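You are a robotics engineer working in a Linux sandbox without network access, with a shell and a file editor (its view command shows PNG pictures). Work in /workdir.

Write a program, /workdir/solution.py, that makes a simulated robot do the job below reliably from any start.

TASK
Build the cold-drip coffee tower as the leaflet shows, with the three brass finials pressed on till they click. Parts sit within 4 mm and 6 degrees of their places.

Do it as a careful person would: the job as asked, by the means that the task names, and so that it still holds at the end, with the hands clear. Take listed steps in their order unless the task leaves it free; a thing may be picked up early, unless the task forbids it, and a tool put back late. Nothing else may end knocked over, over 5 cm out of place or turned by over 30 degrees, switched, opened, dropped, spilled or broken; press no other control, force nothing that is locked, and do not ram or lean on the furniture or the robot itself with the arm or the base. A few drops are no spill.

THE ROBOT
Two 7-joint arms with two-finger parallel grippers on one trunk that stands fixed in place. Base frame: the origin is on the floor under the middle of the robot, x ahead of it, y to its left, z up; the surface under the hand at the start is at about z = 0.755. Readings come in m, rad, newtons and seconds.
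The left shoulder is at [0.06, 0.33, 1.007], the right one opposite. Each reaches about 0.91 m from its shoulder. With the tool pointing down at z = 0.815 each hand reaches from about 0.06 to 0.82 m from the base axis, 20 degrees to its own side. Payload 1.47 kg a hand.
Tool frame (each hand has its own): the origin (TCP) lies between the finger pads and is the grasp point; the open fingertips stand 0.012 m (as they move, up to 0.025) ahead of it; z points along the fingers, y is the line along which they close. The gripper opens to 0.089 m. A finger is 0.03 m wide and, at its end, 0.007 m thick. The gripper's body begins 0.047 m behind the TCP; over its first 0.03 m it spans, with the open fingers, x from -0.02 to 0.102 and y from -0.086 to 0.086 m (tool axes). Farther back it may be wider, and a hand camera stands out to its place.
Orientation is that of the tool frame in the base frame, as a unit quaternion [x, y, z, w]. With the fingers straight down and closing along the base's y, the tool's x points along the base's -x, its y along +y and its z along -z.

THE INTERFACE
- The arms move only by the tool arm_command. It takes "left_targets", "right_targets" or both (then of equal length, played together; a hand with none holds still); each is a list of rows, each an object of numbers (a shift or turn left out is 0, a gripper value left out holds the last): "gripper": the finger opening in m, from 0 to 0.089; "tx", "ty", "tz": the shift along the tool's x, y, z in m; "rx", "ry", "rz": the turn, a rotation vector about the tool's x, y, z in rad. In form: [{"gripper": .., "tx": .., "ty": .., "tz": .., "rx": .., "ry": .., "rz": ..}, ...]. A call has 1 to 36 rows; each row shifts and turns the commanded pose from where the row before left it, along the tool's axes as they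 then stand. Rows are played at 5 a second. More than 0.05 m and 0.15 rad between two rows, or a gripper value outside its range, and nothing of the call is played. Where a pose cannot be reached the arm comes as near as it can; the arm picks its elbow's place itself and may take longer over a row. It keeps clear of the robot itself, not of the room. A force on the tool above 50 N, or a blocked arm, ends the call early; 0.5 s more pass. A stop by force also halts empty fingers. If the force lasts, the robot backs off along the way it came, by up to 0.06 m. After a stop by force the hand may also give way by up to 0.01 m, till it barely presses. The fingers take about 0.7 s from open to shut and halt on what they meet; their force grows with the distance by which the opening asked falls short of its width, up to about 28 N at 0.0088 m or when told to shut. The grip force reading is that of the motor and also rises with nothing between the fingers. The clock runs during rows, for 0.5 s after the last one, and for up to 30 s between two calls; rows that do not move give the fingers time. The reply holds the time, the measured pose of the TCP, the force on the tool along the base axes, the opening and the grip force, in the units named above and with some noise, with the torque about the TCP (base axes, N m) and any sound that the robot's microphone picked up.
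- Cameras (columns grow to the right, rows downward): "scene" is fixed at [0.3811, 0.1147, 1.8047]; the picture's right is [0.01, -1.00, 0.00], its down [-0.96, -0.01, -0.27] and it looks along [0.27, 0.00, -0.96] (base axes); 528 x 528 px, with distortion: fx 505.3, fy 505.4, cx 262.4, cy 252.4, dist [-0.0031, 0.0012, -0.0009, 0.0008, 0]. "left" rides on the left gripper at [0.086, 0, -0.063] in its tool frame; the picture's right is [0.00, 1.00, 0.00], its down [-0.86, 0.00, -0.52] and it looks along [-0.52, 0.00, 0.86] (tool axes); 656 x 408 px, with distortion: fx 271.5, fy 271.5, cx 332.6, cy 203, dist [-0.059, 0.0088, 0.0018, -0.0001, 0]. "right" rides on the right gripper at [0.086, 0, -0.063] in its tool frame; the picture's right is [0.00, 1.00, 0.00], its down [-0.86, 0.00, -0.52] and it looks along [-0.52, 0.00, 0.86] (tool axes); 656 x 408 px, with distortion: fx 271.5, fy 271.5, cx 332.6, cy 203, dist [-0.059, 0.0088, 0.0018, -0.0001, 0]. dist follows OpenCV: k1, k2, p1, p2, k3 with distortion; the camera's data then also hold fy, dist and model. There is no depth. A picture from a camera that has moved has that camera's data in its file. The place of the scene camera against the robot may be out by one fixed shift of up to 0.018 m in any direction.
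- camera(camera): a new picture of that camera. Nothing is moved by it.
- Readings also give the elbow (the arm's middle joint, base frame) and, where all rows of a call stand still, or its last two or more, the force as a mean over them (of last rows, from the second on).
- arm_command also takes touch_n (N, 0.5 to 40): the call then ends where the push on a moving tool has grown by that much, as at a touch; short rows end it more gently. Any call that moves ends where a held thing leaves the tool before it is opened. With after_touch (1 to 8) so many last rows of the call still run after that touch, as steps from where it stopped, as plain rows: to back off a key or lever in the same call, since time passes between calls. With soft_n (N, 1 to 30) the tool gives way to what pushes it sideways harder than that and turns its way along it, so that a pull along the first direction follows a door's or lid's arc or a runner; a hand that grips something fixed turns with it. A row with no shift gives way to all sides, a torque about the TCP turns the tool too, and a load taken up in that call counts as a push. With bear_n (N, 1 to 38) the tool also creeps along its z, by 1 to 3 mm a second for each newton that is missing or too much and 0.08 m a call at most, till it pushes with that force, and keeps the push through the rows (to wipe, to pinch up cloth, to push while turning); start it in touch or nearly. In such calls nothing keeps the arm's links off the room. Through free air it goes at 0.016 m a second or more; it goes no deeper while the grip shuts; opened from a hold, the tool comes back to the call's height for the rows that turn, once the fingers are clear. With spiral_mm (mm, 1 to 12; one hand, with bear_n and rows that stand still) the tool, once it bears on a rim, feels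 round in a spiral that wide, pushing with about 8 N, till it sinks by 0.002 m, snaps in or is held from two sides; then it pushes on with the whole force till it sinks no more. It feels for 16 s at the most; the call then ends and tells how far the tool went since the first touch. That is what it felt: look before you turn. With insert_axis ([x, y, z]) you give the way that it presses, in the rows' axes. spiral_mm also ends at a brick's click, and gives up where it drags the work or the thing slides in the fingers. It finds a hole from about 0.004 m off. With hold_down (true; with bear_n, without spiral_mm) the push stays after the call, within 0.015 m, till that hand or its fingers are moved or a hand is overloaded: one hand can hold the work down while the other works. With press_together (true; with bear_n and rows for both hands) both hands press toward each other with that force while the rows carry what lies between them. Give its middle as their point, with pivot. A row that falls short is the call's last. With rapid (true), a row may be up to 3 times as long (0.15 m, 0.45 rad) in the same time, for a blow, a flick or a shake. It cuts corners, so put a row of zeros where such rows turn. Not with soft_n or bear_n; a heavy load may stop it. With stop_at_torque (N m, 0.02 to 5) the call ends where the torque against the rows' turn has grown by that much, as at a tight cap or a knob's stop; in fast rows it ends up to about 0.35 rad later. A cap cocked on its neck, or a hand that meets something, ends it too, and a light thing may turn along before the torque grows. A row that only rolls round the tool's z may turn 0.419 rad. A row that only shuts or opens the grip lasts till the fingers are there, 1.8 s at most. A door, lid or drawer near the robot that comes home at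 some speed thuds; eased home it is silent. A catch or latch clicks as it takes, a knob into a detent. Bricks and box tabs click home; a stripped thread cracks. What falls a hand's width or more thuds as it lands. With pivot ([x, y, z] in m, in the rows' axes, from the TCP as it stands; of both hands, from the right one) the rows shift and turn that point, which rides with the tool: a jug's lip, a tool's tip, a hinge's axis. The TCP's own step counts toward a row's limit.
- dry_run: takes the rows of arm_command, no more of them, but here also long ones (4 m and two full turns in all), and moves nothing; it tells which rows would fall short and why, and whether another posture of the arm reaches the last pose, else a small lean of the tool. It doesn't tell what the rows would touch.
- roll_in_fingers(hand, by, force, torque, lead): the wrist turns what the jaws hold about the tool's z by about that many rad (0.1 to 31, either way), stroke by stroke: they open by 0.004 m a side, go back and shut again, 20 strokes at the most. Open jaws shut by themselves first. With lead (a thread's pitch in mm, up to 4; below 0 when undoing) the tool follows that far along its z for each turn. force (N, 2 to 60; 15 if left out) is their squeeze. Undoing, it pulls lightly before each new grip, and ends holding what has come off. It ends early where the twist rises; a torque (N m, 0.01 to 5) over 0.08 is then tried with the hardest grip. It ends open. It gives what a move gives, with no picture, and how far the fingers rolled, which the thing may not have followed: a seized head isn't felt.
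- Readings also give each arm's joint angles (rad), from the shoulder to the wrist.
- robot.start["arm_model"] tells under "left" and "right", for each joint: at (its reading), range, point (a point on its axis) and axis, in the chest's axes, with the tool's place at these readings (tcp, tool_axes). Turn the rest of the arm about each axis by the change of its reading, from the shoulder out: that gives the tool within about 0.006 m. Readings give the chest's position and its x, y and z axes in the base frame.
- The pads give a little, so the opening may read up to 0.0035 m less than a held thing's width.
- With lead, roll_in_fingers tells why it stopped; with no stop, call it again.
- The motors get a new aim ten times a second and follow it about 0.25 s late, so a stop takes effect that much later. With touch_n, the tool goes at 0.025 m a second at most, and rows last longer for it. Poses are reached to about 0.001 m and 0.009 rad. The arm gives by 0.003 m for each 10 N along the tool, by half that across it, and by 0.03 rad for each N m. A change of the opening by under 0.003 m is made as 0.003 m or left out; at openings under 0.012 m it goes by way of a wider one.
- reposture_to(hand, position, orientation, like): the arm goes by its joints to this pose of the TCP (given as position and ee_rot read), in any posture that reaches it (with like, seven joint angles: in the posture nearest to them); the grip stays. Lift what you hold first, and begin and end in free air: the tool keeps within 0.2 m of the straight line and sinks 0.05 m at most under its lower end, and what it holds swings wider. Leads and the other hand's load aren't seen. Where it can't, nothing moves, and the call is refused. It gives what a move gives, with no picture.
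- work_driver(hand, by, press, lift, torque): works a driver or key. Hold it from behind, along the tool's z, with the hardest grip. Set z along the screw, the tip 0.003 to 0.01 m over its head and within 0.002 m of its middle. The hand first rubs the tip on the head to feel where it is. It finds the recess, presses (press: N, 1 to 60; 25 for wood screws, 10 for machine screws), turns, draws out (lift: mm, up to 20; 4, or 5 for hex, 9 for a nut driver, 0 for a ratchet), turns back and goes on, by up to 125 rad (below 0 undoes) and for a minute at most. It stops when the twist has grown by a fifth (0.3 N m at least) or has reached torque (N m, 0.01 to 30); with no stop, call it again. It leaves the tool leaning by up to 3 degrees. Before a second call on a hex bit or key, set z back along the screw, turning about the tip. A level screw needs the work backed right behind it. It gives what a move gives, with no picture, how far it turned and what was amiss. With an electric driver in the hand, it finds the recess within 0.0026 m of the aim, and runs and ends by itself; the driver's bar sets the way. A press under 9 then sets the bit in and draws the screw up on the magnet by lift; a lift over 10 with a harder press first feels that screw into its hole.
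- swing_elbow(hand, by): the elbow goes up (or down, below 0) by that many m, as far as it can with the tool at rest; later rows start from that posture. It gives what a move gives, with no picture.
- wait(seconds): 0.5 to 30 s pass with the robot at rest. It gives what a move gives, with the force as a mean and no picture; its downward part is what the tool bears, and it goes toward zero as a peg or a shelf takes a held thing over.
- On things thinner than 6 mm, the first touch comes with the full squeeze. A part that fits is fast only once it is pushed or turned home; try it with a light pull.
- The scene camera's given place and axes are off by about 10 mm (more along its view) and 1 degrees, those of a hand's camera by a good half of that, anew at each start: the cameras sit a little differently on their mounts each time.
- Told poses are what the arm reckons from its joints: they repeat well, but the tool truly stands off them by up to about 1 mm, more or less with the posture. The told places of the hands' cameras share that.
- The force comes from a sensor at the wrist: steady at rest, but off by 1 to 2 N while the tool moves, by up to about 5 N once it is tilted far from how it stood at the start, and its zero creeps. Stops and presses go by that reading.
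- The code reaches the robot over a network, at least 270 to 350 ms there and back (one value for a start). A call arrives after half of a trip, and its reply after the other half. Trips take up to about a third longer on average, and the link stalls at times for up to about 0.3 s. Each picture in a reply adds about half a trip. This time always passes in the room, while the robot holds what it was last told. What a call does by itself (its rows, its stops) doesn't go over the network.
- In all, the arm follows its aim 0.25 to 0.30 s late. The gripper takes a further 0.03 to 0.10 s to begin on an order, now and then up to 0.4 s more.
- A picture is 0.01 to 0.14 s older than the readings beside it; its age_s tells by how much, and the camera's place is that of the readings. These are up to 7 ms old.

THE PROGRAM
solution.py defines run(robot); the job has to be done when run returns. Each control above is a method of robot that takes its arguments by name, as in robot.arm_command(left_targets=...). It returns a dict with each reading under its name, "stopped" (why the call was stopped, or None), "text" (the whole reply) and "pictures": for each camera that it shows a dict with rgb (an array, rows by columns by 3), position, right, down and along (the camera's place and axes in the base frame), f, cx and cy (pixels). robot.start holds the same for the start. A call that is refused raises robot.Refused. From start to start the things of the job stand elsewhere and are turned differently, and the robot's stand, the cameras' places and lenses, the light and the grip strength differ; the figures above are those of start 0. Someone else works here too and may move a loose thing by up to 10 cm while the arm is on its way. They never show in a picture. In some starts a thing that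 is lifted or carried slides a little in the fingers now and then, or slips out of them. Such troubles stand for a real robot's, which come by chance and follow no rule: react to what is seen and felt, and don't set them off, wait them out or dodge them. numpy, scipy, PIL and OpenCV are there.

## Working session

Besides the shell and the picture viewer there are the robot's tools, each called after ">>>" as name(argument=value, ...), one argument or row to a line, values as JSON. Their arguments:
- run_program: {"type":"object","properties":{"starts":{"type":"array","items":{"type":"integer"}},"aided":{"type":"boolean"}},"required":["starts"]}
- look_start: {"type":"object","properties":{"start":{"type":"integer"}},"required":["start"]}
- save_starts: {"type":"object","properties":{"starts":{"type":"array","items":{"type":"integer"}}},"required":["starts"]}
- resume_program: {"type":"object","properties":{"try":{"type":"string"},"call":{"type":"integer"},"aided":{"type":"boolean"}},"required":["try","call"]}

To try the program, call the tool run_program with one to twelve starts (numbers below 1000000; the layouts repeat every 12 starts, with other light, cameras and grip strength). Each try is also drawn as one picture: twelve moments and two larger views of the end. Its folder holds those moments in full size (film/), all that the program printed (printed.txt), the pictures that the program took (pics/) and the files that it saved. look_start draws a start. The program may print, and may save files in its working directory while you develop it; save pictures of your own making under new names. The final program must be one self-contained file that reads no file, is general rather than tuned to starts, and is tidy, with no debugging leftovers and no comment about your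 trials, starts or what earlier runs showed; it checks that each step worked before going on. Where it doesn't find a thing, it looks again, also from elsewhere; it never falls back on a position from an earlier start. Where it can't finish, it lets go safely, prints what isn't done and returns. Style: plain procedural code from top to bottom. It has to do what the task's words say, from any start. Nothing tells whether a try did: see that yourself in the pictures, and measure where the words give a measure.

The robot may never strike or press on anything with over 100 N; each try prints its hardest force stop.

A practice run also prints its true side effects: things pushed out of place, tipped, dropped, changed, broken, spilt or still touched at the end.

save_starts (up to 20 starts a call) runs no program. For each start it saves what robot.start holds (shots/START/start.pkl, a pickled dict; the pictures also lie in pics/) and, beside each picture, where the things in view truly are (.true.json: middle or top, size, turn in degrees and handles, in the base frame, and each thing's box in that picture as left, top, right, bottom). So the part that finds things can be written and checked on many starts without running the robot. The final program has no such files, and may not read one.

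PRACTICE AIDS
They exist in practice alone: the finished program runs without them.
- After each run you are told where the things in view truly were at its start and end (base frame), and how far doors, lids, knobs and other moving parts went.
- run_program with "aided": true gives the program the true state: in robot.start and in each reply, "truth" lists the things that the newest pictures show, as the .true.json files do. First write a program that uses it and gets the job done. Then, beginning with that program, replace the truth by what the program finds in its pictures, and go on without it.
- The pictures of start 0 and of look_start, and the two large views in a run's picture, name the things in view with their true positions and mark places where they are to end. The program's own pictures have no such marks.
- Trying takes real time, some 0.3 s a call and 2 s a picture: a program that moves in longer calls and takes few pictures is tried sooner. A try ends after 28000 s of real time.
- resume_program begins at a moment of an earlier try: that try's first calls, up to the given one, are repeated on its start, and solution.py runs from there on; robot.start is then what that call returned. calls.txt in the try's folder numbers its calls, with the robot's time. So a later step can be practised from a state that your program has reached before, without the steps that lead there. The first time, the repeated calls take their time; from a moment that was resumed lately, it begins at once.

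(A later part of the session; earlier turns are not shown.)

```bash
cd /workdir; cat src/c_vision.py src/d_find.py
```

```text
# ---------------------------------------------------------------- outlines of shapes

def spacing_at(size):
    return min(max(size / 9, 0.0015), 0.004)


def prepare(shape):
    """Adds a shape's bands (strips of turned surface) and its rims and edges, as points with the two faces that meet there."""
    bands, creases = [], []
    for centre, profile in shape.get("lathes", ()):
        normals = unit(np.diff(profile, axis=0)) @ np.array([[0, -1], [1, 0]])
        bands += [np.r_[centre[:2], a, b, normal] for a, b, normal in zip(profile, profile[1:], normals)]
        for (r, z), before, after in zip(profile[1:], normals, [*normals[1:], (-1, 0)]):
            count = int(2 * math.pi * r / spacing_at(r))
            creases += [[centre + r * out + z * UP, np.cross(UP, out) * spacing_at(r),
                         before[0] * out + before[1] * UP, after[0] * out + after[1] * UP]
                        for out in map(level, np.linspace(0, 2 * math.pi, count, endpoint=False))]
    for frame, half in shape.get("boxes", ()):
        for axis in range(3):
            run, one, other = np.roll(frame[:3, :3].T, -axis, axis=0)
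            (length, wide, deep), spacing = np.roll(half, -axis), spacing_at(half.max())
            creases += [[frame[:3, 3] + s * run + u * wide * one + v * deep * other, run * spacing, u * one, v * other]
                        for u in (-1, 1) for v in (-1, 1) for s in np.arange(spacing / 2 - length, length, spacing)]
    shape.update(bands=np.array(bands).reshape(-1, 8), creases=np.array(creases))


for outline in SHAPES.values():
    prepare(outline)


def hidden(shape, eye, points):
    """Which of the points the shape hides from the eye; all in the shape's frame."""
    rays, start = unit(eye - points), 0.0012
    blocked = np.zeros(len(points), bool)
    if len(shape.get("bands", ())):
        cx, cy, r0, z0, r1, z1, nr, nz = shape["bands"].T
        x, y, z = points[:, :1] - cx, points[:, 1:2] - cy, points[:, 2:]
        u, v, w = rays.T[:, :, None]
        gap = nr * r0 + nz * (z0 - z)
        a = nr ** 2 * (u * u + v * v) - (nz * w) ** 2
        b = nr ** 2 * (x * u + y * v) + gap * nz * w
        square = b * b - a * (nr ** 2 * (x * x + y * y) - gap ** 2) + 1e-16
        t = (np.sqrt(np.maximum(square, 0)) * np.array([1, -1])[:, None, None] - b) / np.where(a == 0, 1e-12, a)
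        r, h = np.hypot(x + t * u, y + t * v) - r0, z + t * w - z0
        share = (r * (r1 - r0) + h * (z1 - z0)) / ((r1 - r0) ** 2 + (z1 - z0) ** 2)
        blocked |= ((t > start) & (share >= 0) & (share <= 1) & (np.abs(r * nr + h * nz) < 1e-5)).any(axis=(0, 2))
    if len(shape.get("boxes", ())):
        frames, half = (np.array(column) for column in zip(*shape["boxes"]))
        local, slope = (points - frames[:, None, :3, 3]) @ frames[:, :3, :3], rays @ frames[:, :3, :3] + 1e-12
        enter, leave = (side * half[:, None] / np.abs(slope) - local / slope for side in (-1, 1))
        blocked |= (np.maximum(enter.max(axis=2), start) < leave.min(axis=2)).any(axis=0)
    return blocked


def contour(shape, eye):
    """Points and tangents of the lines that a shape shows to the eye; all in the shape's frame."""
    points, tangents, one, other = shape["creases"].transpose(1, 0, 2)
    front, back = (((eye - points) * face).sum(axis=1) > 0 for face in (one, other))
    shown = (front != back) | (front & ((one * other).sum(axis=1) < 0.7))
    points, tangents = [points[shown]], [tangents[shown]]
    for cx, cy, r0, z0, r1, z1, nr, nz in shape["bands"][shape["bands"][:, 6] > 0.1]:
        centre = np.array([cx, cy, 0])
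        grazing = (r0 - nz * (eye[2] - z0) / nr) / max(math.hypot(eye[0] - cx, eye[1] - cy), 1e-6)
        for side in (-1, 1) if abs(grazing) < 1 else ():
            out = level(azimuth(eye - centre) + side * math.acos(grazing))
            count = max(1, round(math.hypot(r1 - r0, z1 - z0) / spacing_at(r0)))
            step = ((r1 - r0) * out + (z1 - z0) * UP) / count
            points.append(centre + r0 * out + z0 * UP + (np.arange(count)[:, None] + 0.5) * step)
            tangents.append(np.tile(step, (count, 1)))
    points, tangents = np.vstack(points), np.vstack(tangents)
    shown = ~hidden(shape, eye, points)
    return points[shown], tangents[shown]


# ---------------------------------------------------------------- pictures

BINS = 12


def make_view(hand, picture, at, opening):
    """A picture without distortion, with its edges: their strength and doubled angle as one complex number."""
    K = np.array([[picture["f"], 0, picture["cx"]], [0, picture["fy"], picture["cy"]], [0, 0, 1]])
    maps = cv2.initUndistortRectifyMap(K, np.array(picture["dist"], float), None, K, picture["rgb"].shape[1::-1], cv2.CV_32FC1)
    rgb = cv2.remap(picture["rgb"], *maps, cv2.INTER_CUBIC, borderMode=cv2.BORDER_REPLICATE)
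    return {"hand": hand, "tool": at, "fingers": {"boxes": hand_boxes(opening)[:10]}, "K": K, "rgb": rgb, **edges_of(rgb)}


def edges_of(rgb):
    smooth = cv2.GaussianBlur(rgb.astype(np.float32), (0, 0), 0.6)
    slope = (cv2.Scharr(smooth, -1, 1, 0) + 1j * cv2.Scharr(smooth, -1, 0, 1)) / 32
    edges = (slope ** 2).sum(axis=2).astype(np.complex64)
    faint = 1.5 + 0.02 * cv2.GaussianBlur(smooth.mean(axis=2), (0, 0), 3)
    size = np.sqrt(np.abs(edges))
    ridge = np.maximum(size - cv2.GaussianBlur(size, (0, 0), 2), 0)
    strength = ridge ** 2 / (ridge ** 2 + faint ** 2 / 2)
    echoes = []
    for angle in np.arange(BINS) * 2 * math.pi / BINS:
        echo = strength * np.maximum(np.cos(np.angle(edges) - np.float32(angle)), 0) ** 4
        echoes.append(255 * cv2.GaussianBlur(cv2.dilate(echo, np.ones((3, 3))), (0, 0), 0.8))
    red, green, blue = np.log(smooth + 8).transpose(2, 0, 1)
    return {"edges": np.dstack([edges.real, edges.imag]), "faint": faint, "echoes": np.array(echoes, np.uint8),
            "tones": np.dstack([red - blue, 2 * green - red - blue])}


def camera(view):
    return view["tool"] @ RIG[view["hand"]]["mount"]


def pixels_of(view, points):
    """The pixels of points that are given in the camera's frame."""
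    return points[..., :2] / np.maximum(points[..., 2:], 0.001) * view["K"].diagonal()[:2] + view["K"][:2, 2]


def in_frame(view, pixels):
    return ((pixels > 4) & (pixels < np.array(view["rgb"].shape[1::-1]) - 5)).all(axis=-1)


def unblocked(view, points, others):
    """Which of the points, in the base frame, neither the fingers nor the other things hide."""
    eye, back = camera(view)[:3, 3], inverse(view["tool"])
    free = ~hidden(view["fingers"], apply(back, eye), apply(back, points))
    rays = unit(points - eye)
    for other in others:
        shape = SHAPES[other["kind"]]
        middle = apply(other["pose"], shape["middle"]) - eye
        near = free & ((rays @ middle) ** 2 > middle @ middle - shape["reach"] ** 2)
        if near.any():
            back = inverse(other["pose"])
            free[near] = ~hidden(shape, apply(back, eye), apply(back, points[near]))
    return free


def sight(view, thing, others):
    """The visible outline of a thing: points in its frame, their pixels, the normals there and the lengths in pixels."""
    T = inverse(camera(view)) @ thing["pose"]
    points, tangents = thing.get("wires") or contour(SHAPES[thing["kind"]], inverse(T)[:3, 3])
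    pixels = pixels_of(view, apply(T, points))
    shown = in_frame(view, pixels)
    if "wires" not in thing and shown.any():
        shown[shown] = unblocked(view, apply(thing["pose"], points[shown]), [other for other in others if other is not thing])
    run = pixels_of(view, apply(T, (points + tangents)[shown])) - pixels[shown]
    return points[shown], pixels[shown], unit(run)[:, ::-1] * (1, -1), np.linalg.norm(run, axis=1)


def nearest_edges(view, pixels, normals, span):
    """How far along its normal the likeliest edge lies from each pixel, and how sure it is."""
    steps = np.arange(-span - 1, span + 1.1, 0.5)
    lines = (pixels[:, None] + steps[:, None] * normals[:, None]).astype(np.float32)
    edges = cv2.remap(view["edges"], lines, None, cv2.INTER_CUBIC, borderMode=cv2.BORDER_REPLICATE)
    doubled = (normals[:, :1] + 1j * normals[:, 1:]) ** 2
    size = np.sqrt(np.maximum(edges[..., 0] * doubled.real + edges[..., 1] * doubled.imag, 0))
    before, peak, after = size[:, :-2], size[:, 1:-1], size[:, 2:]
    faint = view["faint"][pixels[:, 1].astype(int), pixels[:, 0].astype(int), None]
    sure = peak ** 2 / (peak ** 2 + (2 * faint) ** 2) * (peak > before) * (peak >= after)
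    best = np.arange(len(pixels)), (sure * peak ** 0.5 * np.exp(-1.5 * (steps[1:-1] / span) ** 2)).argmax(axis=1)
    between = (after - before)[best] / np.maximum((2 * peak - before - after)[best], 1e-6) / 4
    return steps[1:-1][best[1]] + np.clip(between, -0.25, 0.25), sure[best]


def give(shifts, turns=(0, 0, 0), heading=0, pivot=(0, 0, 0)):
    """How far a pose may be off: in mm, and in degrees about a pivot, in level axes with x along the heading."""
    axes = pose(turn=heading * UP)[:3, :3]
    turning = axes * np.multiply(turns, DEG)
    return np.block([[axes * np.multiply(shifts, MM), np.cross(pivot, turning.T).T], [np.zeros((3, 3)), turning]])


def fit(sightings, loose, spans, mount_give=np.zeros((6, 6))):
    """Moves things and camera mounts till the outlines lie on the edges of the pictures.

    A sighting is a view, a thing and the things that may hide it; loose lists pairs of a rigid group of things and its give.
    """
    slots = {id(thing): (12 + 6 * k, group[0]) for k, (group, _) in enumerate(loose) for thing in group}
    gives = np.zeros((12 + 6 * len(loose),) * 2)
    for k, block in enumerate([mount_give, mount_give] + [block for _, block in loose]):
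        gives[6 * k:6 * k + 6, 6 * k:6 * k + 6] = block
    total = np.zeros(len(gives))
    for span in spans:
        stiffness, pull = np.eye(len(gives)), -total
        for view, thing, others in sightings:
            points, pixels, normals, lengths = sight(view, thing, others)
            if len(points) < 6:
                continue
            miss, sure = nearest_edges(view, pixels, normals, span)
            eye = camera(view)
            seen = apply(inverse(eye) @ thing["pose"], points)
            rate = normals * view["K"].diagonal()[:2] / seen[:, 2:]
            rate = np.c_[rate, -(rate * seen[:, :2]).sum(axis=1) / seen[:, 2]]
            rows, first = np.zeros((len(points), len(gives))), 6 * HANDS.index(view["hand"])
            rows[:, first:first + 6] = -np.c_[rate, np.cross(seen, rate)]
            if id(thing) in slots:
                (first, leader), rate = slots[id(thing)], rate @ eye[:3, :3].T
                rows[:, first:first + 6] = np.c_[rate, np.cross(apply(thing["pose"], points) - leader["pose"][:3, 3], rate)]
            rows = rows @ gives
            weight = sure * np.minimum(lengths, 3) / (8 + lengths.sum() / 50) / (1 + (2.5 * miss / span) ** 2) ** 2 * 4
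            stiffness, pull = stiffness + rows.T * weight @ rows, pull + rows.T @ (weight * miss)
        step = np.linalg.solve(stiffness, pull)
        total, twists = total + step, (gives @ step).reshape(-1, 2, 3)
        for hand, twist in zip(HANDS, twists):
            RIG[hand]["mount"] = RIG[hand]["mount"] @ pose(*twist)
        for (group, _), (shift, turn) in zip(loose, twists[2:]):
            about = group[0]["pose"][:3, 3]
            for thing in group:
                thing["pose"] = pose(about + shift, turn) @ shifted(thing["pose"], -about)


# ---------------------------------------------------------------- finding things

# Lowest and highest warmth, log(r / b), and yellowness, log(g * g / r / b).
WOOD, BRASS, WHITE = ((0.25, -0.14), (1.1, 0.1)), ((0.4, 0.24), (3, 2)), ((-0.06, -0.09), (0.45, 0.13))
COLOURS = {"base": WOOD, "bracket": WOOD, "hub": WOOD, "lid": WOOD, "dark post": WOOD, "finial": BRASS, "nozzle": BRASS,
           "filter": WHITE, "chamber": WHITE, "holder": WHITE, "leaflet": WHITE, "tray": WHITE, "pale post": ((0.5, 0.1), (1.2, 0.33)),
           "carafe": ((0.4, -0.25), (3, 0.35)), "reservoir": ((-1, -0.12), (0.06, 0.15))}
# The tilts, in degrees, at which a part comes to rest on its side or its head.
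FALLEN = {"carafe": (90, 100), "dark post": (90,), "pale post": (90,), "chamber": (90, 180), "filter": (104,),
          "finial": (90,), "nozzle": (42, 65, 114, 180), "reservoir": (90, 180), "lid": (148,), "bracket": ()}
CLUTTER = 0.25


def grid(step, *reaches):
    """Shifts along x, y and z within the reaches; in mm."""
    axes = [np.arange(-int(reach / step), int(reach / step) + 1) * step * MM for reach in reaches]
    return np.stack(np.meshgrid(*axes), axis=-1).reshape(-1, 3)


def spots(view, thing, points, shifts):
    """Rows and columns of a thing's points for each shift of it, and which of them are in the picture."""
    eye = camera(view)
    seen = apply(inverse(eye) @ thing["pose"], points).astype(np.float32) + (shifts @ eye[:3, :3]).astype(np.float32)[:, None]
    column, row = (pixels_of(view, seen) + 0.5).astype(np.int32).transpose(2, 0, 1)
    inside = (row >= 0) & (row < view["faint"].shape[0]) & (column >= 0) & (column < view["faint"].shape[1])
    return row * inside, column * inside, inside


def outline_match(views, thing, others, shifts=np.zeros((1, 3)), most=1000):
    """For each shift of a thing: how many pixels of its outline lie on edges, and how many are in view."""
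    matched, shown = np.zeros(len(shifts)), np.full(len(shifts), 1e-6)
    for view in views:
        points, _, normals, lengths = sight(view, thing, others)
        every = 1 + len(points) // most
        rows, columns, inside = spots(view, thing, points[::every], shifts)
        bins = np.rint(np.arctan2(normals[::every, 1], normals[::every, 0]) * BINS / math.pi).astype(int) % BINS
        matched += (view["echoes"][bins, rows, columns] * inside) @ lengths[::every] * every / 255
        shown += inside @ lengths[::every] * every
    return matched, shown


def colour_match(views, thing, shifts=np.zeros((1, 3)), probes=None, colour=None):
    """For each shift of a thing: the share of it that has its colour in the pictures, or of some probes that have another."""
    (low, high), probes = colour or COLOURS[thing["kind"]], SHAPES[thing["kind"]]["probes"] if probes is None else probes
    matched, shown = np.zeros(len(shifts)), np.full(len(shifts), 1e-6)
    for view in views:
        rows, columns, inside = spots(view, thing, probes, shifts)
        tones = view["tones"][rows, columns]
        matched += (((tones > low) & (tones < high)).all(axis=2) & inside).sum(axis=1)
        shown += inside.sum(axis=1)
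    return matched / shown


def showing(views, thing):
    return [view for view in views if in_frame(view, pixels_of(view, apply(inverse(camera(view)), middle_of(thing))))]


def of_kind(kind):
    return [thing for thing in THINGS if thing["kind"] == kind]


def support(place):
    """The height of what lies under a place: the tower's base, a tray or the table."""
    if any(level_distance(place, base["pose"][:3, 3]) < 0.086 for base in of_kind("base")):
        return TABLE + 0.024
    on_tray = any((np.abs(apply(inverse(tray["pose"]), place)[:2]) < (0.125, 0.15)).all() for tray in of_kind("tray"))
    return TRAY_FLOOR if on_tray else TABLE


def resting(kind, over, tilt=0.0, yaw=0.0):
    """A thing with its middle over a point of its support."""
    T = pose(turn=yaw * UP) @ pose(turn=(0, tilt, 0))
    T[:3, 3] = over - apply(T, SHAPES[kind]["middle"]) * (1, 1, 0) - apply(T, SHAPES[kind]["points"])[:, 2].min() * UP
    return {"kind": kind, "pose": T}


def attitudes_of(kind, tilts):
    """Pairs of a tilt and a yaw, all round for each of some tilts in degrees."""
    round_count = max(12, SHAPES[kind]["reach"] / 0.0012)
    return [(tilt, yaw) for tilt in np.multiply(tilts, DEG)
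            for yaw in np.linspace(0, 2 * math.pi, max(1, round(math.sin(tilt) * round_count)), endpoint=False)]


def spins(thing):
    """The turns about its own axis, in degrees, that make a thing look different."""
    return np.outer(range(0, 120, 4) if thing["kind"] in ("base", "bracket") else (0,), thing["pose"][:3, 2])


def turned(thing, turn):
    """The pose of a thing after a turn about its middle."""
    return pose(middle_of(thing), turn) @ shifted(thing["pose"], -middle_of(thing))


def unexplained(view, slack):
    """A view without the edges of the things that are known, and with the others widened by some pixels."""
    known = np.zeros(view["faint"].shape, np.uint8)
    for thing in THINGS:
        columns, rows = np.rint(sight(view, thing, THINGS)[1]).astype(int).T
        known[rows, columns] = 1
    echoes = view["echoes"] * (1 - cv2.dilate(known, np.ones((5, 5))))
    return {**view, "echoes": np.array([cv2.blur(cv2.dilate(echo, np.ones((slack, slack))), (slack, slack)) for echo in echoes])}


def guesses(kind, views, tiles, attitudes, rises=(0,)):
    """Coarse poses round some places and in some attitudes in which a thing fits the pictures, the best first."""
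    outline = "hub" if kind == "bracket" else kind
    shifts, found = np.vstack([grid(4, 24, 24, 0) + rise * MM * UP for rise in rises]), []
    for tile in tiles:
        tile = np.r_[tile[:2], max(support(tile), TRAY_FLOOR) - 0.002]
        near = showing(views, resting(outline, tile))[:6]
        if len(near) < min(2, len(views)) or colour_match(near, resting(outline, tile, attitudes[0][0]), shifts).max() < 0.2:
            continue
        for tilt, yaw in attitudes:
            thing = resting(outline, tile, tilt, yaw)
            colour = colour_match(near, thing, shifts)
            wanted = shifts[colour > 0.3]
            if len(wanted):
                matched, shown = outline_match(near, thing, (), wanted, 50)
                merit = (matched - CLUTTER * shown) / np.sqrt(shown) * np.minimum(colour[colour > 0.3], 0.7)
                for _ in range(2):
                    found.append((merit.max(), {"kind": kind, "pose": shifted(thing["pose"], wanted[merit.argmax()])}))
                    merit[np.linalg.norm(wanted - wanted[merit.argmax()], axis=1) < 0.018] = -math.inf
    found = [thing for merit, thing in sorted(found, key=lambda pair: -pair[0]) if merit > 0]
    return [thing for thing in found if not any(collides(thing, leaflet) for leaflet in of_kind("leaflet"))]


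def home_in(thing, views, others, shifts, turns=((0, 0, 0),)):
    """Moves a thing by that one of the shifts and of the turns, in degrees, with which it fits best."""
    best, others = (-math.inf,), [other for other in others if other is not thing]
    for turn in turns:
        trial = {"kind": thing["kind"], "pose": turned(thing, np.multiply(turn, DEG))}
        matched, shown = outline_match(views, trial, others, shifts, 150)
        merit = matched - CLUTTER * shown
        best = max(best, (merit.max(), shifted(trial["pose"], shifts[merit.argmax()])), key=lambda pair: pair[0])
    thing["pose"] = best[1]


def agreement(thing, views, others):
    """From 0 to 1: how well a thing, as it stands, agrees with the pictures."""
    matched, shown = outline_match(views, thing, others)
    return float(matched[0] / (shown[0] + 40) * min(1, 0.3 + colour_match(showing(views, thing), thing)[0]))


def unlike(things, count, gap, angle):
    """The first few of the things that differ from one another, and from the known ones, by a gap or an angle."""
    kept = []
    for thing in things:
        if len(kept) < count and all(np.linalg.norm(middle_of(thing) - middle_of(other)) > gap
                                     or thing["pose"][:3, 2] @ other["pose"][:3, 2] < math.cos(angle * DEG)
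                                     for other in kept + of_kind(thing["kind"])):
            kept.append(thing)
    return kept


def standing_candidates(kind, views, tiles, count):
    """The best few upright poses of a thing round some places, each fitted and judged."""
    attitudes = [(0, yaw * DEG) for yaw in (range(-9, 10, 3) if kind in ("leaflet", "tray") else (0,))]
    found = unlike(guesses(kind, [unexplained(view, 1) for view in views], tiles, attitudes), count, 0.012, 180)
    for thing in found:
        near = showing(views, thing)
        thing["pose"][2, 3] = TABLE if kind in ("base", "tray", "leaflet") else support(middle_of(thing))
        home_in(thing, near, THINGS, grid(1, 5, 5, 0), spins(thing))
        fit([(view, thing, THINGS) for view in near], [([thing], give((3, 3, 0), (0, 0, 5)))], (3, 2, 2))
        thing["agreement"] = agreement(thing, views, THINGS)
    return found


def fallen_candidates(kind, views, tiles, count):
    """The same for a part that may lie or lean anyhow; where nothing props it up, it has one of its resting tilts."""
    bare, props, found = [unexplained(view, 3) for view in views], cKDTree(obstacles()), []
    rough, fine = ([0], [0, 10]) if kind == "bracket" else ([*FALLEN[kind], 0, 30, 60], np.linspace(0, 180, 14))
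    for place in unlike(guesses(kind, bare, tiles, attitudes_of(kind, rough)), count, 0.03, 180):
        found += unlike(guesses(kind, bare, [middle_of(place)], attitudes_of(kind, fine), (0, 9)), 4, 0.008, 18)
    for thing in found:
        near = showing(views, thing)
        home_in(thing, near, THINGS, grid(1, 5, 5, 0), spins(thing))
        for step, shown in ((7, showing(bare, thing)), (3, near)):
            home_in(thing, shown, THINGS, grid(1.5, 4.5, 4.5, 4.5), grid(step, step, step, 0) / MM @ thing["pose"][:3, :3].T)
        fit([(view, thing, THINGS) for view in near], [([thing], give((3, 3, 3), (5, 5, 5)))], (4, 3, 2, 2))
        lean = min((tilt_of(thing["pose"]) - tilt * DEG for tilt in (0, *FALLEN[kind])), key=abs)
        if props.query(points_of(thing))[0].min() > 0.01:
            thing["pose"], lean = turned(thing, lean * unit(np.cross(thing["pose"][:3, 2], UP))), 0
            thing["pose"][2, 3] += support(middle_of(thing)) - points_of(thing)[:, 2].min()
            fit([(view, thing, THINGS) for view in near], [([thing], give((3, 3, 0.3), (1, 1, 5)))], (3, 2, 2))
        pin = np.outer(SHAPES[kind]["height"] - np.linspace(0.004, 0.02, 6), UP)
        pinless = "post" in kind and colour_match(near, thing, probes=pin, colour=BRASS)[0] < 0.2
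        thing["agreement"] = agreement(thing, views, THINGS) - 0.02 - 0.05 * (abs(lean) > 8 * DEG) - 0.15 * pinless
    return found


def collides(thing, other):
    """Whether two things would stand in one another, or the first in or behind the leaflet."""
    if other["kind"] == "leaflet":
        x, y, _ = apply(inverse(other["pose"]), middle_of(thing))
        return x > -0.005 and abs(y) < 0.22
    if other["kind"] in ("tray", "peg", "collar"):
        return thing["kind"] == "tray" and level_distance(middle_of(thing), middle_of(other)) < 0.2
    one, two = (apply(each["pose"], SHAPES[each["kind"]]["core"]) for each in (thing, other))
    return np.linalg.norm(middle_of(thing) - middle_of(other)) < 0.015 or cKDTree(one).query(two)[0].min() < 0.0015


def recognise(views, wanted, tiles, likeliest, least, fallen_too=()):
    """Adds to THINGS those of the wanted kinds that the views show well enough, rather near the likeliest place than far."""
    found, missing = [], list(wanted)
    for kind in dict.fromkeys(wanted):
        found += standing_candidates(kind, views, tiles, wanted.count(kind) + 3)
        found += fallen_candidates(kind, views, tiles, wanted.count(kind) + 4) if kind in fallen_too else []
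    for thing in sorted(found, key=lambda thing: 0.2 * level_distance(middle_of(thing), likeliest) - thing["agreement"]):
        if thing["kind"] in missing and thing["agreement"] > least and not any(collides(thing, other) for other in THINGS):
            missing.remove(thing["kind"])
            THINGS.append(thing)


# The outline of an open finger in the tool frame: straight pieces, in mm.
FINGER = (((15.5, 51.6, -2), (15.5, 51.5, 9)), ((15.5, 50.3, 9.9), (15.5, 47, 9.7)),
          ((11, 44.5, 10.6), (-11, 44.5, 10.6)), ((-14.7, 44.5, 6), (-14.8, 44.5, -22)))
MOUNT_GIVE = give((5, 5, 8), (0.4, 0.4, 0.3))


def sight_fingers(views):
    """Sets a camera's mount by the open fingers, which alone stay dark in all its views; returns that sighting."""
    rgb = np.max([view["rgb"] for view in views], axis=0)
    view = {**views[0], "tool": np.eye(4), "rgb": rgb, **edges_of(rgb)}
    pieces = [np.linspace(*(np.array(piece) * (1, side, 1) * MM), 12) for piece in FINGER for side in (-1, 1)]
    fingers = {"pose": np.eye(4), "wires": (np.vstack(pieces), np.vstack([np.gradient(piece, axis=0) for piece in pieces]))}
    mount = RIG[view["hand"]]["mount"]
    shifts = grid(1, 18, 18, 28) @ mount[:3, :3].T
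    matched, shown = outline_match([view], fingers, (), shifts, 50)
    RIG[view["hand"]]["mount"] = shifted(mount, -shifts[(matched - CLUTTER * shown).argmax()])
    fit([(view, fingers, ())] * 3, [], (5, 4, 3, 3, 2, 2), MOUNT_GIVE)
    return view, fingers, ()
```

```bash
cd /workdir; cat src/e_task.py
```

```text
# ---------------------------------------------------------------- taking stock

# The leaflet's steps: the part, its places on the base, the height of its foot and how deep it goes on or in; in mm.
CENTRE = [(0, 0)]
STEPS = [("carafe", CENTRE, 24, 5), ("dark post", PINS, 24, 16), ("bracket", CENTRE, 124, 24), ("chamber", CENTRE, 122, 12),
         ("filter", CENTRE, 138, 52), ("pale post", PINS, 134, 14), ("bracket", CENTRE, 226, 24), ("finial", PINS, 236, 14),
         ("nozzle", CENTRE, 214, 22), ("reservoir", CENTRE, 241, 14), ("lid", CENTRE, 320, 6)]
PARTS = [kind for kind, places, _, _ in STEPS for _ in places]
SETTING = ["tray", "tray", "base", "leaflet"]
HOLDERS = {"dark post": "peg", "pale post": "peg", "reservoir": "collar"}
TOWER = []
# Places all over the table's part within reach and all round a place, and the left hand's stances for viewing the table.
AHEAD = np.array([0.6, 0.0, TABLE])
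WORKTOP, AROUND = AHEAD + grid(50, 250, 650, 0), grid(50, 150, 150, 0)
LOOKOUTS = np.array([(0.45, 0.45, 1.05, 0, 25), (0.62, 0.45, 1.03, 20, 25), (0.6, 0.2, 1.0, -70, 15),
                     (0.58, 0.06, 0.95, -25, 20), (0.54, 0.18, 1.06, -55, 50)]) * (1, 1, 1, DEG, DEG)


def among(thing, things):
    return any(thing is other for other in things)


def forget(thing):
    THINGS[:] = [other for other in THINGS if other is not thing]


def loose(kind):
    return [thing for thing in of_kind(kind) if not among(thing, TOWER)]


def lacking(kinds):
    return [kind for k, kind in enumerate(kinds) if kinds[:k].count(kind) >= len(of_kind(kind))]


def look(hand):
    return make_view(hand, RIG["robot"].camera(camera=hand)["pictures"][hand], tool(hand), float(reading(hand, "width")))


def tour(back=0.0):
    """Views of the whole worktop from those lookouts, drawn back by some way, that are free."""
    views = []
    for hand, side in zip(HANDS, (1, -1)):
        make_way_for(hand)
        for stance in LOOKOUTS * (1, side, 1, side, 1) + (-back, 0, back, 0, 0):
            if room(hand, stance, hand_boxes(OPEN), obstacles()) > 0.03 and travel(hand, stance):
                views.append(look(hand))
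        park(hand)
    return views


def views_round(place):
    """Views of a place from three sides."""
    hand, views = HANDS[int(place[1] < 0)], []
    make_way_for(hand)
    for third in THIRDS:
        over = place + 0.08 * level(outward(hand, place) + math.pi + third)
        for height in max(0.1, 0.93 - place[2]) + np.arange(4) * 0.06:
            stances = [np.array([*(over + height * UP - level(heading) * (0.05 + height * math.tan(tilt - 25 * DEG))), heading, tilt])
                       for tilt in np.array([10, 25, 40]) * DEG for heading in headings(hand, place)[::2]]
            cost, stance = best_stance(hand, stances, reading(hand, "width") + 0.02, 0, obstacles())
            if cost < 1.2:
                views += [look(hand)] if travel(hand, stance) else []
                break
    return views


def survey():
    """Finds all things, and with them the cameras' mounts; tells whether all parts are there."""
    views = tour()
    fingers = [sight_fingers([view for view in views if view["hand"] == hand]) for hand in HANDS]
    for least, back, fallen_too in ((0.5, None, ["nozzle"]), (0.43, None, ["nozzle"]), (0.38, 0.05, PARTS)):
        views += tour(back) if back else []
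        recognise(views, lacking(SETTING), WORKTOP, AHEAD, 0.38)
        recognise(views, lacking(PARTS + ["holder"]), WORKTOP, AHEAD, least, fallen_too)
        sharp = [thing for thing in THINGS if thing["kind"] not in ("tray", "leaflet")]
        fit(fingers * 3 + [(view, thing, THINGS) for thing in sharp for view in views],
            [([thing], give((3, 3, 0.2 + fallen(thing)), (0, 0, 3))) for thing in sharp], (3, 3, 2, 2, 2), MOUNT_GIVE)
        if not lacking(SETTING + PARTS + ["holder"]):
            break
    TOWER[:] = of_kind("base")
    THINGS.extend([{"kind": HOLDERS[thing["kind"]], "pose": thing["pose"]} for thing in THINGS
                   if thing["kind"] in HOLDERS and not fallen(thing)])
    return not lacking(["base"] + PARTS)


def seek(place):
    """Looks for the parts that are lacking, first round a place and then everywhere."""
    place = np.r_[place[:2], TABLE]
    views = views_round(place)
    for part in [part for kind in set(PARTS) for part in loose(kind)]:
        near = showing(views, part)
        if outline_match(near, part, THINGS)[1][0] > 150 and agreement(part, near, THINGS) < 0.2:
            forget(part)
    recognise(views, lacking(PARTS), place + AROUND, place, 0.5, PARTS)
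    for back, least in ((0.0, 0.45), (0.05, 0.38)):
        if lacking(PARTS):
            views += tour(back)
            recognise(views, lacking(PARTS), WORKTOP, place, least, PARTS)


def seek_tower():
    """Finds the base anew; all that stands on it has moved with it."""
    base, views = TOWER[0], views_round(TOWER[0]["pose"][:3, 3])
    found = standing_candidates("base", views, base["pose"][:3, 3] + AROUND, 4)
    best = max(found, key=lambda thing: thing["agreement"], default=None)
    if best and best["agreement"] > max(0.3, agreement(base, views, THINGS)):
        yaw = nearest_turn(azimuth(best["pose"][:3, 0]), azimuth(base["pose"][:3, 0]), THIRDS[1])
        move = pose(best["pose"][:3, 3], yaw * UP) @ inverse(base["pose"])
        for thing in TOWER:
            thing["pose"] = move @ thing["pose"]


# ---------------------------------------------------------------- measuring at close range

def relocate(part, view, reach, least):
    """Corrects the pose of a resting part within a reach in mm; tells whether the view shows it well enough."""
    home_in(part, [view], THINGS, grid(1, reach, reach, 0), grid(3, 0, 0, 3 * (fallen(part) or part["kind"] == "bracket")) / MM)
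    fit([(view, part, THINGS)], [([part], give((3, 3, 0.1), (0, 0, 3)))], (3, 3, 2, 2))
    return agreement(part, [view], THINGS) > least


def measure_grip(hand, part, view):
    """Finds where a held part is; it may have slid down between the fingers."""
    heading, part["pose"] = aimed(hand)[3], tool(hand) @ part["grip"]
    slides = apply(pose(-0.012 * UP, heading * UP), grid(0.5, 4, 0, 15))
    matched, shown = outline_match([view], part, THINGS, slides)
    merit = (matched - CLUTTER * shown) / shown.max() - 2 * np.linalg.norm(slides * (3, 3, 1), axis=1)
    part["pose"] = shifted(part["pose"], slides[merit.argmax()])
    play_in_grip = give((0.8, 0.3, 3), (0.2, 1.5, 0.2), heading, (tool(hand) - part["pose"])[:3, 3])
    fit([(view, part, THINGS)], [([part], play_in_grip)], (5, 4, 3, 3, 2, 2))
    part["grip"] = inverse(tool(hand)) @ part["pose"]


def measure_tower(view, seat):
    """Corrects the pose of the tower and a seat on it; tells whether the view shows the tower there."""
    near = [thing for thing in TOWER if points_of(thing)[:, 2].max() > seat["pose"][2, 3] - 0.11]
    fit([(view, thing, THINGS) for thing in near], [(TOWER + [seat], give((0.7, 0.7, 0.05), (0, 0, 0.4)))], (5, 4, 3, 2, 2))
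    matched, shown = np.sum([outline_match([view], thing, THINGS) for thing in TOWER], axis=0)[:, 0]
    return matched > 0.22 * shown


def sits(hand, part, seat, depth):
    """Looks whether a part sits straight in its seat; a crooked one stays loose, one that is not there is forgotten."""
    views = [look(hand)]
    for again in (False, True):
        views += views_round(seat["pose"][:3, 3]) if again else []
        part["pose"] = seat["pose"]
        home_in(part, views, THINGS, grid(1, 5, 5, 0))
        fit([(view, part, THINGS) for view in views], [([part], give((2, 2, 1.5), (1, 1, 1)))], (5, 4, 3, 2, 2))
        seen, off = agreement(part, views, THINGS) > 0.25, part["pose"][:3, 3] - seat["pose"][:3, 3]
        if seen and math.hypot(*off[:2]) < 0.0035 and off[2] < max(0.004, depth / 2) and tilt_of(part["pose"]) < 4.5 * DEG:
            part["pose"] = seat["pose"]
            return True
    if not seen:
        forget(part)
    return False


# ---------------------------------------------------------------- handling parts

HOVER = 0.028
# How far a part may lean, in degrees, when it is set down to come to rest in a handier pose.
SET_DOWN = {"carafe": 10, "dark post": 0, "pale post": 0, "chamber": 5, "filter": 15, "finial": 15, "nozzle": 66}
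NUDGES = np.array([(0, 0), (0, 0), (1.5, 0), (-1.5, 0), (0, 1.5), (0, -1.5)]) * MM


def holds(hand, part):
    return abs(reading(hand, "width") - GRIPS[part["kind"]][0] * MM) < 0.0045 and reading(hand, "finger_force") > 5


def let_go(hand, part):
    """Opens the fingers a little and lifts them over the part."""
    width, floor, _ = np.array(GRIPS[part["kind"]]) * MM
    set_fingers(hand, max(width + 0.009, reading(hand, "width")))
    glide(hand, [raised(aimed(hand), SHAPES[part["kind"]]["height"] - floor + 0.02)], step=0.015, settle=3)


def pick_up(part, plan, least):
    """Takes a part, looking at it from above and again between the fingers; tells whether it is held."""
    hand, (_, _, _, heading, tilt) = plan["hand"], plan["pick"]
    if not (travel(hand, raised(plan["pick"], ABOVE), plan["opening"]) and relocate(part, look(hand), 7, least)):
        return False
    pick = grasp(part, aligned(part, heading), tilt)
    glide(hand, [raised(pick, ABOVE - 0.01), pick], step=0.005, settle=3, touch_n=6)
    if tool(hand)[2, 3] > pick[2] + 0.004 or not relocate(part, look(hand), 3, least):
        return False
    pick = grasp(part, aligned(part, heading), tilt)
    if level_distance(pick, aimed(hand)) > 0.0008:
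        glide(hand, [np.r_[pick[:2], aimed(hand)[2], pick[3:]]])
    set_fingers(hand, GRIPS[part["kind"]][0] * MM - 0.01)
    part["grip"] = pose(apply(inverse(tool(hand)), pick[:3]) * (1, 0, 1)) @ inverse(tool_pose(pick)) @ part["pose"]
    return holds(hand, part) and glide(hand, [raised(aimed(hand), 0.025)], step=0.009) and holds(hand, part)


def lower(hand, part, seat, heading, depth):
    """Carries a held part over a seat and lowers it till it bears on it; tells whether it got down that far."""
    for nudge in NUDGES:
        arrived = travel(hand, raised(holding_over(part, seat["pose"], heading), depth + HOVER), load=part)
        if not holds(hand, part):
            return False
        if not arrived:
            continue
        view = look(hand)
        measure_grip(hand, part, view)
        if seat.get("on tower") and not measure_tower(view, seat):
            return False
        place = holding_over(part, shifted(seat["pose"], [*nudge, 0]), heading)
        touched = not glide(hand, [raised(place, depth + 0.012), raised(place, -0.01)], step=0.003, settle=0, touch_n=4)
        if not holds(hand, part):
            return False
        if touched and tool(hand)[2, 3] - place[2] < min(0.6 * depth, 0.007):
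            return True
        glide(hand, [np.r_[aimed(hand)[:2], place[2] + depth + 0.012, aimed(hand)[3:]]], step=0.008)
    return False


def free_spots(part):
    """A few roomy places on the trays, as poses in which to set the part down."""
    places = np.array([apply(tray["pose"], shift) for tray in of_kind("tray") for shift in grid(20, 80, 100, 0)]).reshape(-1, 3)
    merit = np.minimum(cKDTree(obstacles(part)[:, :2]).query(places[:, :2])[0], 0.07)
    merit -= 0.05 * np.linalg.norm(places - middle_of(part), axis=1)
    spots = []
    for place in places[np.argsort(-merit)]:
        if len(spots) < 5 and all(level_distance(place, middle_of(spot)) > 0.05 for spot in spots):
            spots.append(resting(part["kind"], np.r_[place[:2], TRAY_FLOOR], SET_DOWN[part["kind"]] * DEG))
    return spots


def choose(kind, seat, depth):
    """The handiest part of a kind, where to bring it and how: to the seat or, if it lies awkwardly, to a free spot."""
    best, parts = (60, None), sorted(loose(kind), key=lambda part: level_distance(middle_of(part), seat["pose"][:3, 3]))
    for part in parts:
        cost, plan = plan_transfer(part, seat["pose"], depth + HOVER, best[0] - 0.1)
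        best = (cost, (part, seat, plan)) if plan else best
    for part in parts:
        for spot in free_spots(part) if fallen(part) and kind in SET_DOWN and best[0] > 4 else ():
            cost, plan = plan_transfer(part, spot["pose"], HOVER, best[0] - 2)
            best = (cost + 2, (part, spot, plan)) if plan else best
    return best[1]


def install(kind, offset, depth):
    """Brings a part of a kind to its seat, given from the tower's base; returns the part once it sits there."""
    for attempt in range(8):
        seat = {"pose": TOWER[0]["pose"] @ pose(offset), "on tower": True}
        choice = choose(kind, seat, depth)
        if not choice:
            places = [middle_of(part) for part in loose(kind)] + [seat["pose"][:3, 3]]
            THINGS[:] = [thing for thing in THINGS if not among(thing, loose(kind))]
            seek(places[0])
            continue
        part, goal, plan = choice
        hand, last_seen = plan["hand"], middle_of(part)
        make_way_for(hand)
        if pick_up(part, plan, max(0.12, 0.33 - 0.08 * attempt)):
            home = {"pose": part["pose"]}
            if not lower(hand, part, goal, plan["place"][3], depth if goal is seat else 0.012) and holds(hand, part):
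                lower(hand, part, home, plan["pick"][3], 0.014)
                let_go(hand, part)
                part["pose"] = home["pose"]
                seek_tower()
                continue
            last_seen = (tool(hand) @ part["grip"])[:3, 3]
        let_go(hand, part)
        if level_distance(last_seen, seat["pose"][:3, 3]) > 0.02:
            forget(part)
        elif sits(hand, part, seat, depth):
            TOWER.append(part)
            return part
        if not among(part, THINGS):
            glide(hand, [raised(aimed(hand), max(0, 0.92 - aimed(hand)[2]))])
            seek(last_seen)
    return None


def pressing_stance(finial, heading, tilt):
    """The stance that has the shut fingertips on a finial's top: their face or, if they lean, its lowest edge."""
    top = apply(finial["pose"], SHAPES["finial"]["height"] * UP)
    back = (0.0075 if tilt < 15 * DEG else 0.0145, 0, -fingertip(0))
    return np.array([*apply(tool_pose([*top, heading, tilt]), back), heading, tilt])


def plan_press(finial):
    place, points, plans = finial["pose"][:3, 3], obstacles(finial), []
    for hand in HANDS:
        for tilt in np.arange(0, 49, 6) * DEG:
            stances = [pressing_stance(finial, heading, tilt) for heading in headings(hand, place)]
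            cost, stance = best_stance(hand, stances, 0, HOVER, points)
            plans.append((cost + 2 * tilt ** 2 + 2 * np.linalg.norm(aimed(hand)[:3] - place), hand, stance))
    return min(plans, key=lambda plan: plan[0])[1:]


def press_home(finial):
    """Presses on a finial, harder step by step, till it clicks; tells whether it did."""
    for most in (38, 44):
        if RIG["clicked"]:
            break
        hand, stance = plan_press(finial)
        make_way_for(hand)
        if not travel(hand, raised(stance, HOVER), 0.0):
            continue
        unloaded, push = reading(hand, "contact_force"), np.zeros(3)
        measure_tower(look(hand), {"pose": finial["pose"]})
        stance = pressing_stance(finial, *stance[3:])
        if not glide(hand, [raised(stance, 0.015), raised(stance, -0.006)], step=0.003, settle=0, touch_n=3):
            touching = aimed(hand)
            while not RIG["clicked"] and push[2] < most and aimed(hand)[2] > touching[2] - 0.06 and tool(hand)[2, 3] > stance[2] - 0.008:
                step = np.r_[np.clip(push[:2] * 0.0001, -0.001, 0.001), -min(0.003, (most + 4 - push[2]) * 0.0003), 0, 0]
                if not glide(hand, [aimed(hand) + step], step=0.002, pressing=True):
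                    break
                push = reading(hand, "contact_force") - unloaded
            glide(hand, [touching], step=0.008, pressing=True)
        glide(hand, [raised(stance, HOVER)], step=0.01)
    return RIG["clicked"]


# ---------------------------------------------------------------- the job

def build():
    """Goes through the leaflet's steps; returns what is left undone."""
    if not survey():
        return "no step, as these were not found: " + ", ".join(lacking(["base"] + PARTS))
    for number, (kind, places, height, depth) in enumerate(STEPS):
        offsets = [np.array([*place, height]) * MM for place in places]
        for offset in sorted(offsets, key=lambda offset: -apply(TOWER[0]["pose"], offset)[0]):
            RIG["clicked"] = False
            part = install(kind, offset, depth * MM)
            later = "".join(", " + step[0] for step in STEPS[number + 1:])
            if part is None:
                return "placing the " + kind + later
            if kind == "finial" and not press_home(part):
                return "pressing a finial till it clicks" + later
    return None


def run(robot):
    RIG.update(robot=robot, now=robot.start, clicked=False)
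    THINGS.clear()
    for hand in HANDS:
        picture = robot.start["pictures"][hand]
        eye = pose(picture["position"], Rotation.from_matrix(np.transpose([picture[axis] for axis in ("right", "down", "along")])).as_rotvec())
        RIG[hand] = {"mount": inverse(tool(hand)) @ eye}
    for hand in HANDS:
        reposture(hand)
        set_fingers(hand, OPEN)
    undone = build()
    for hand in HANDS:
        park(hand)
    print("Not done: " + undone + "." if undone else "The tower is built and its three finials have clicked.")
```

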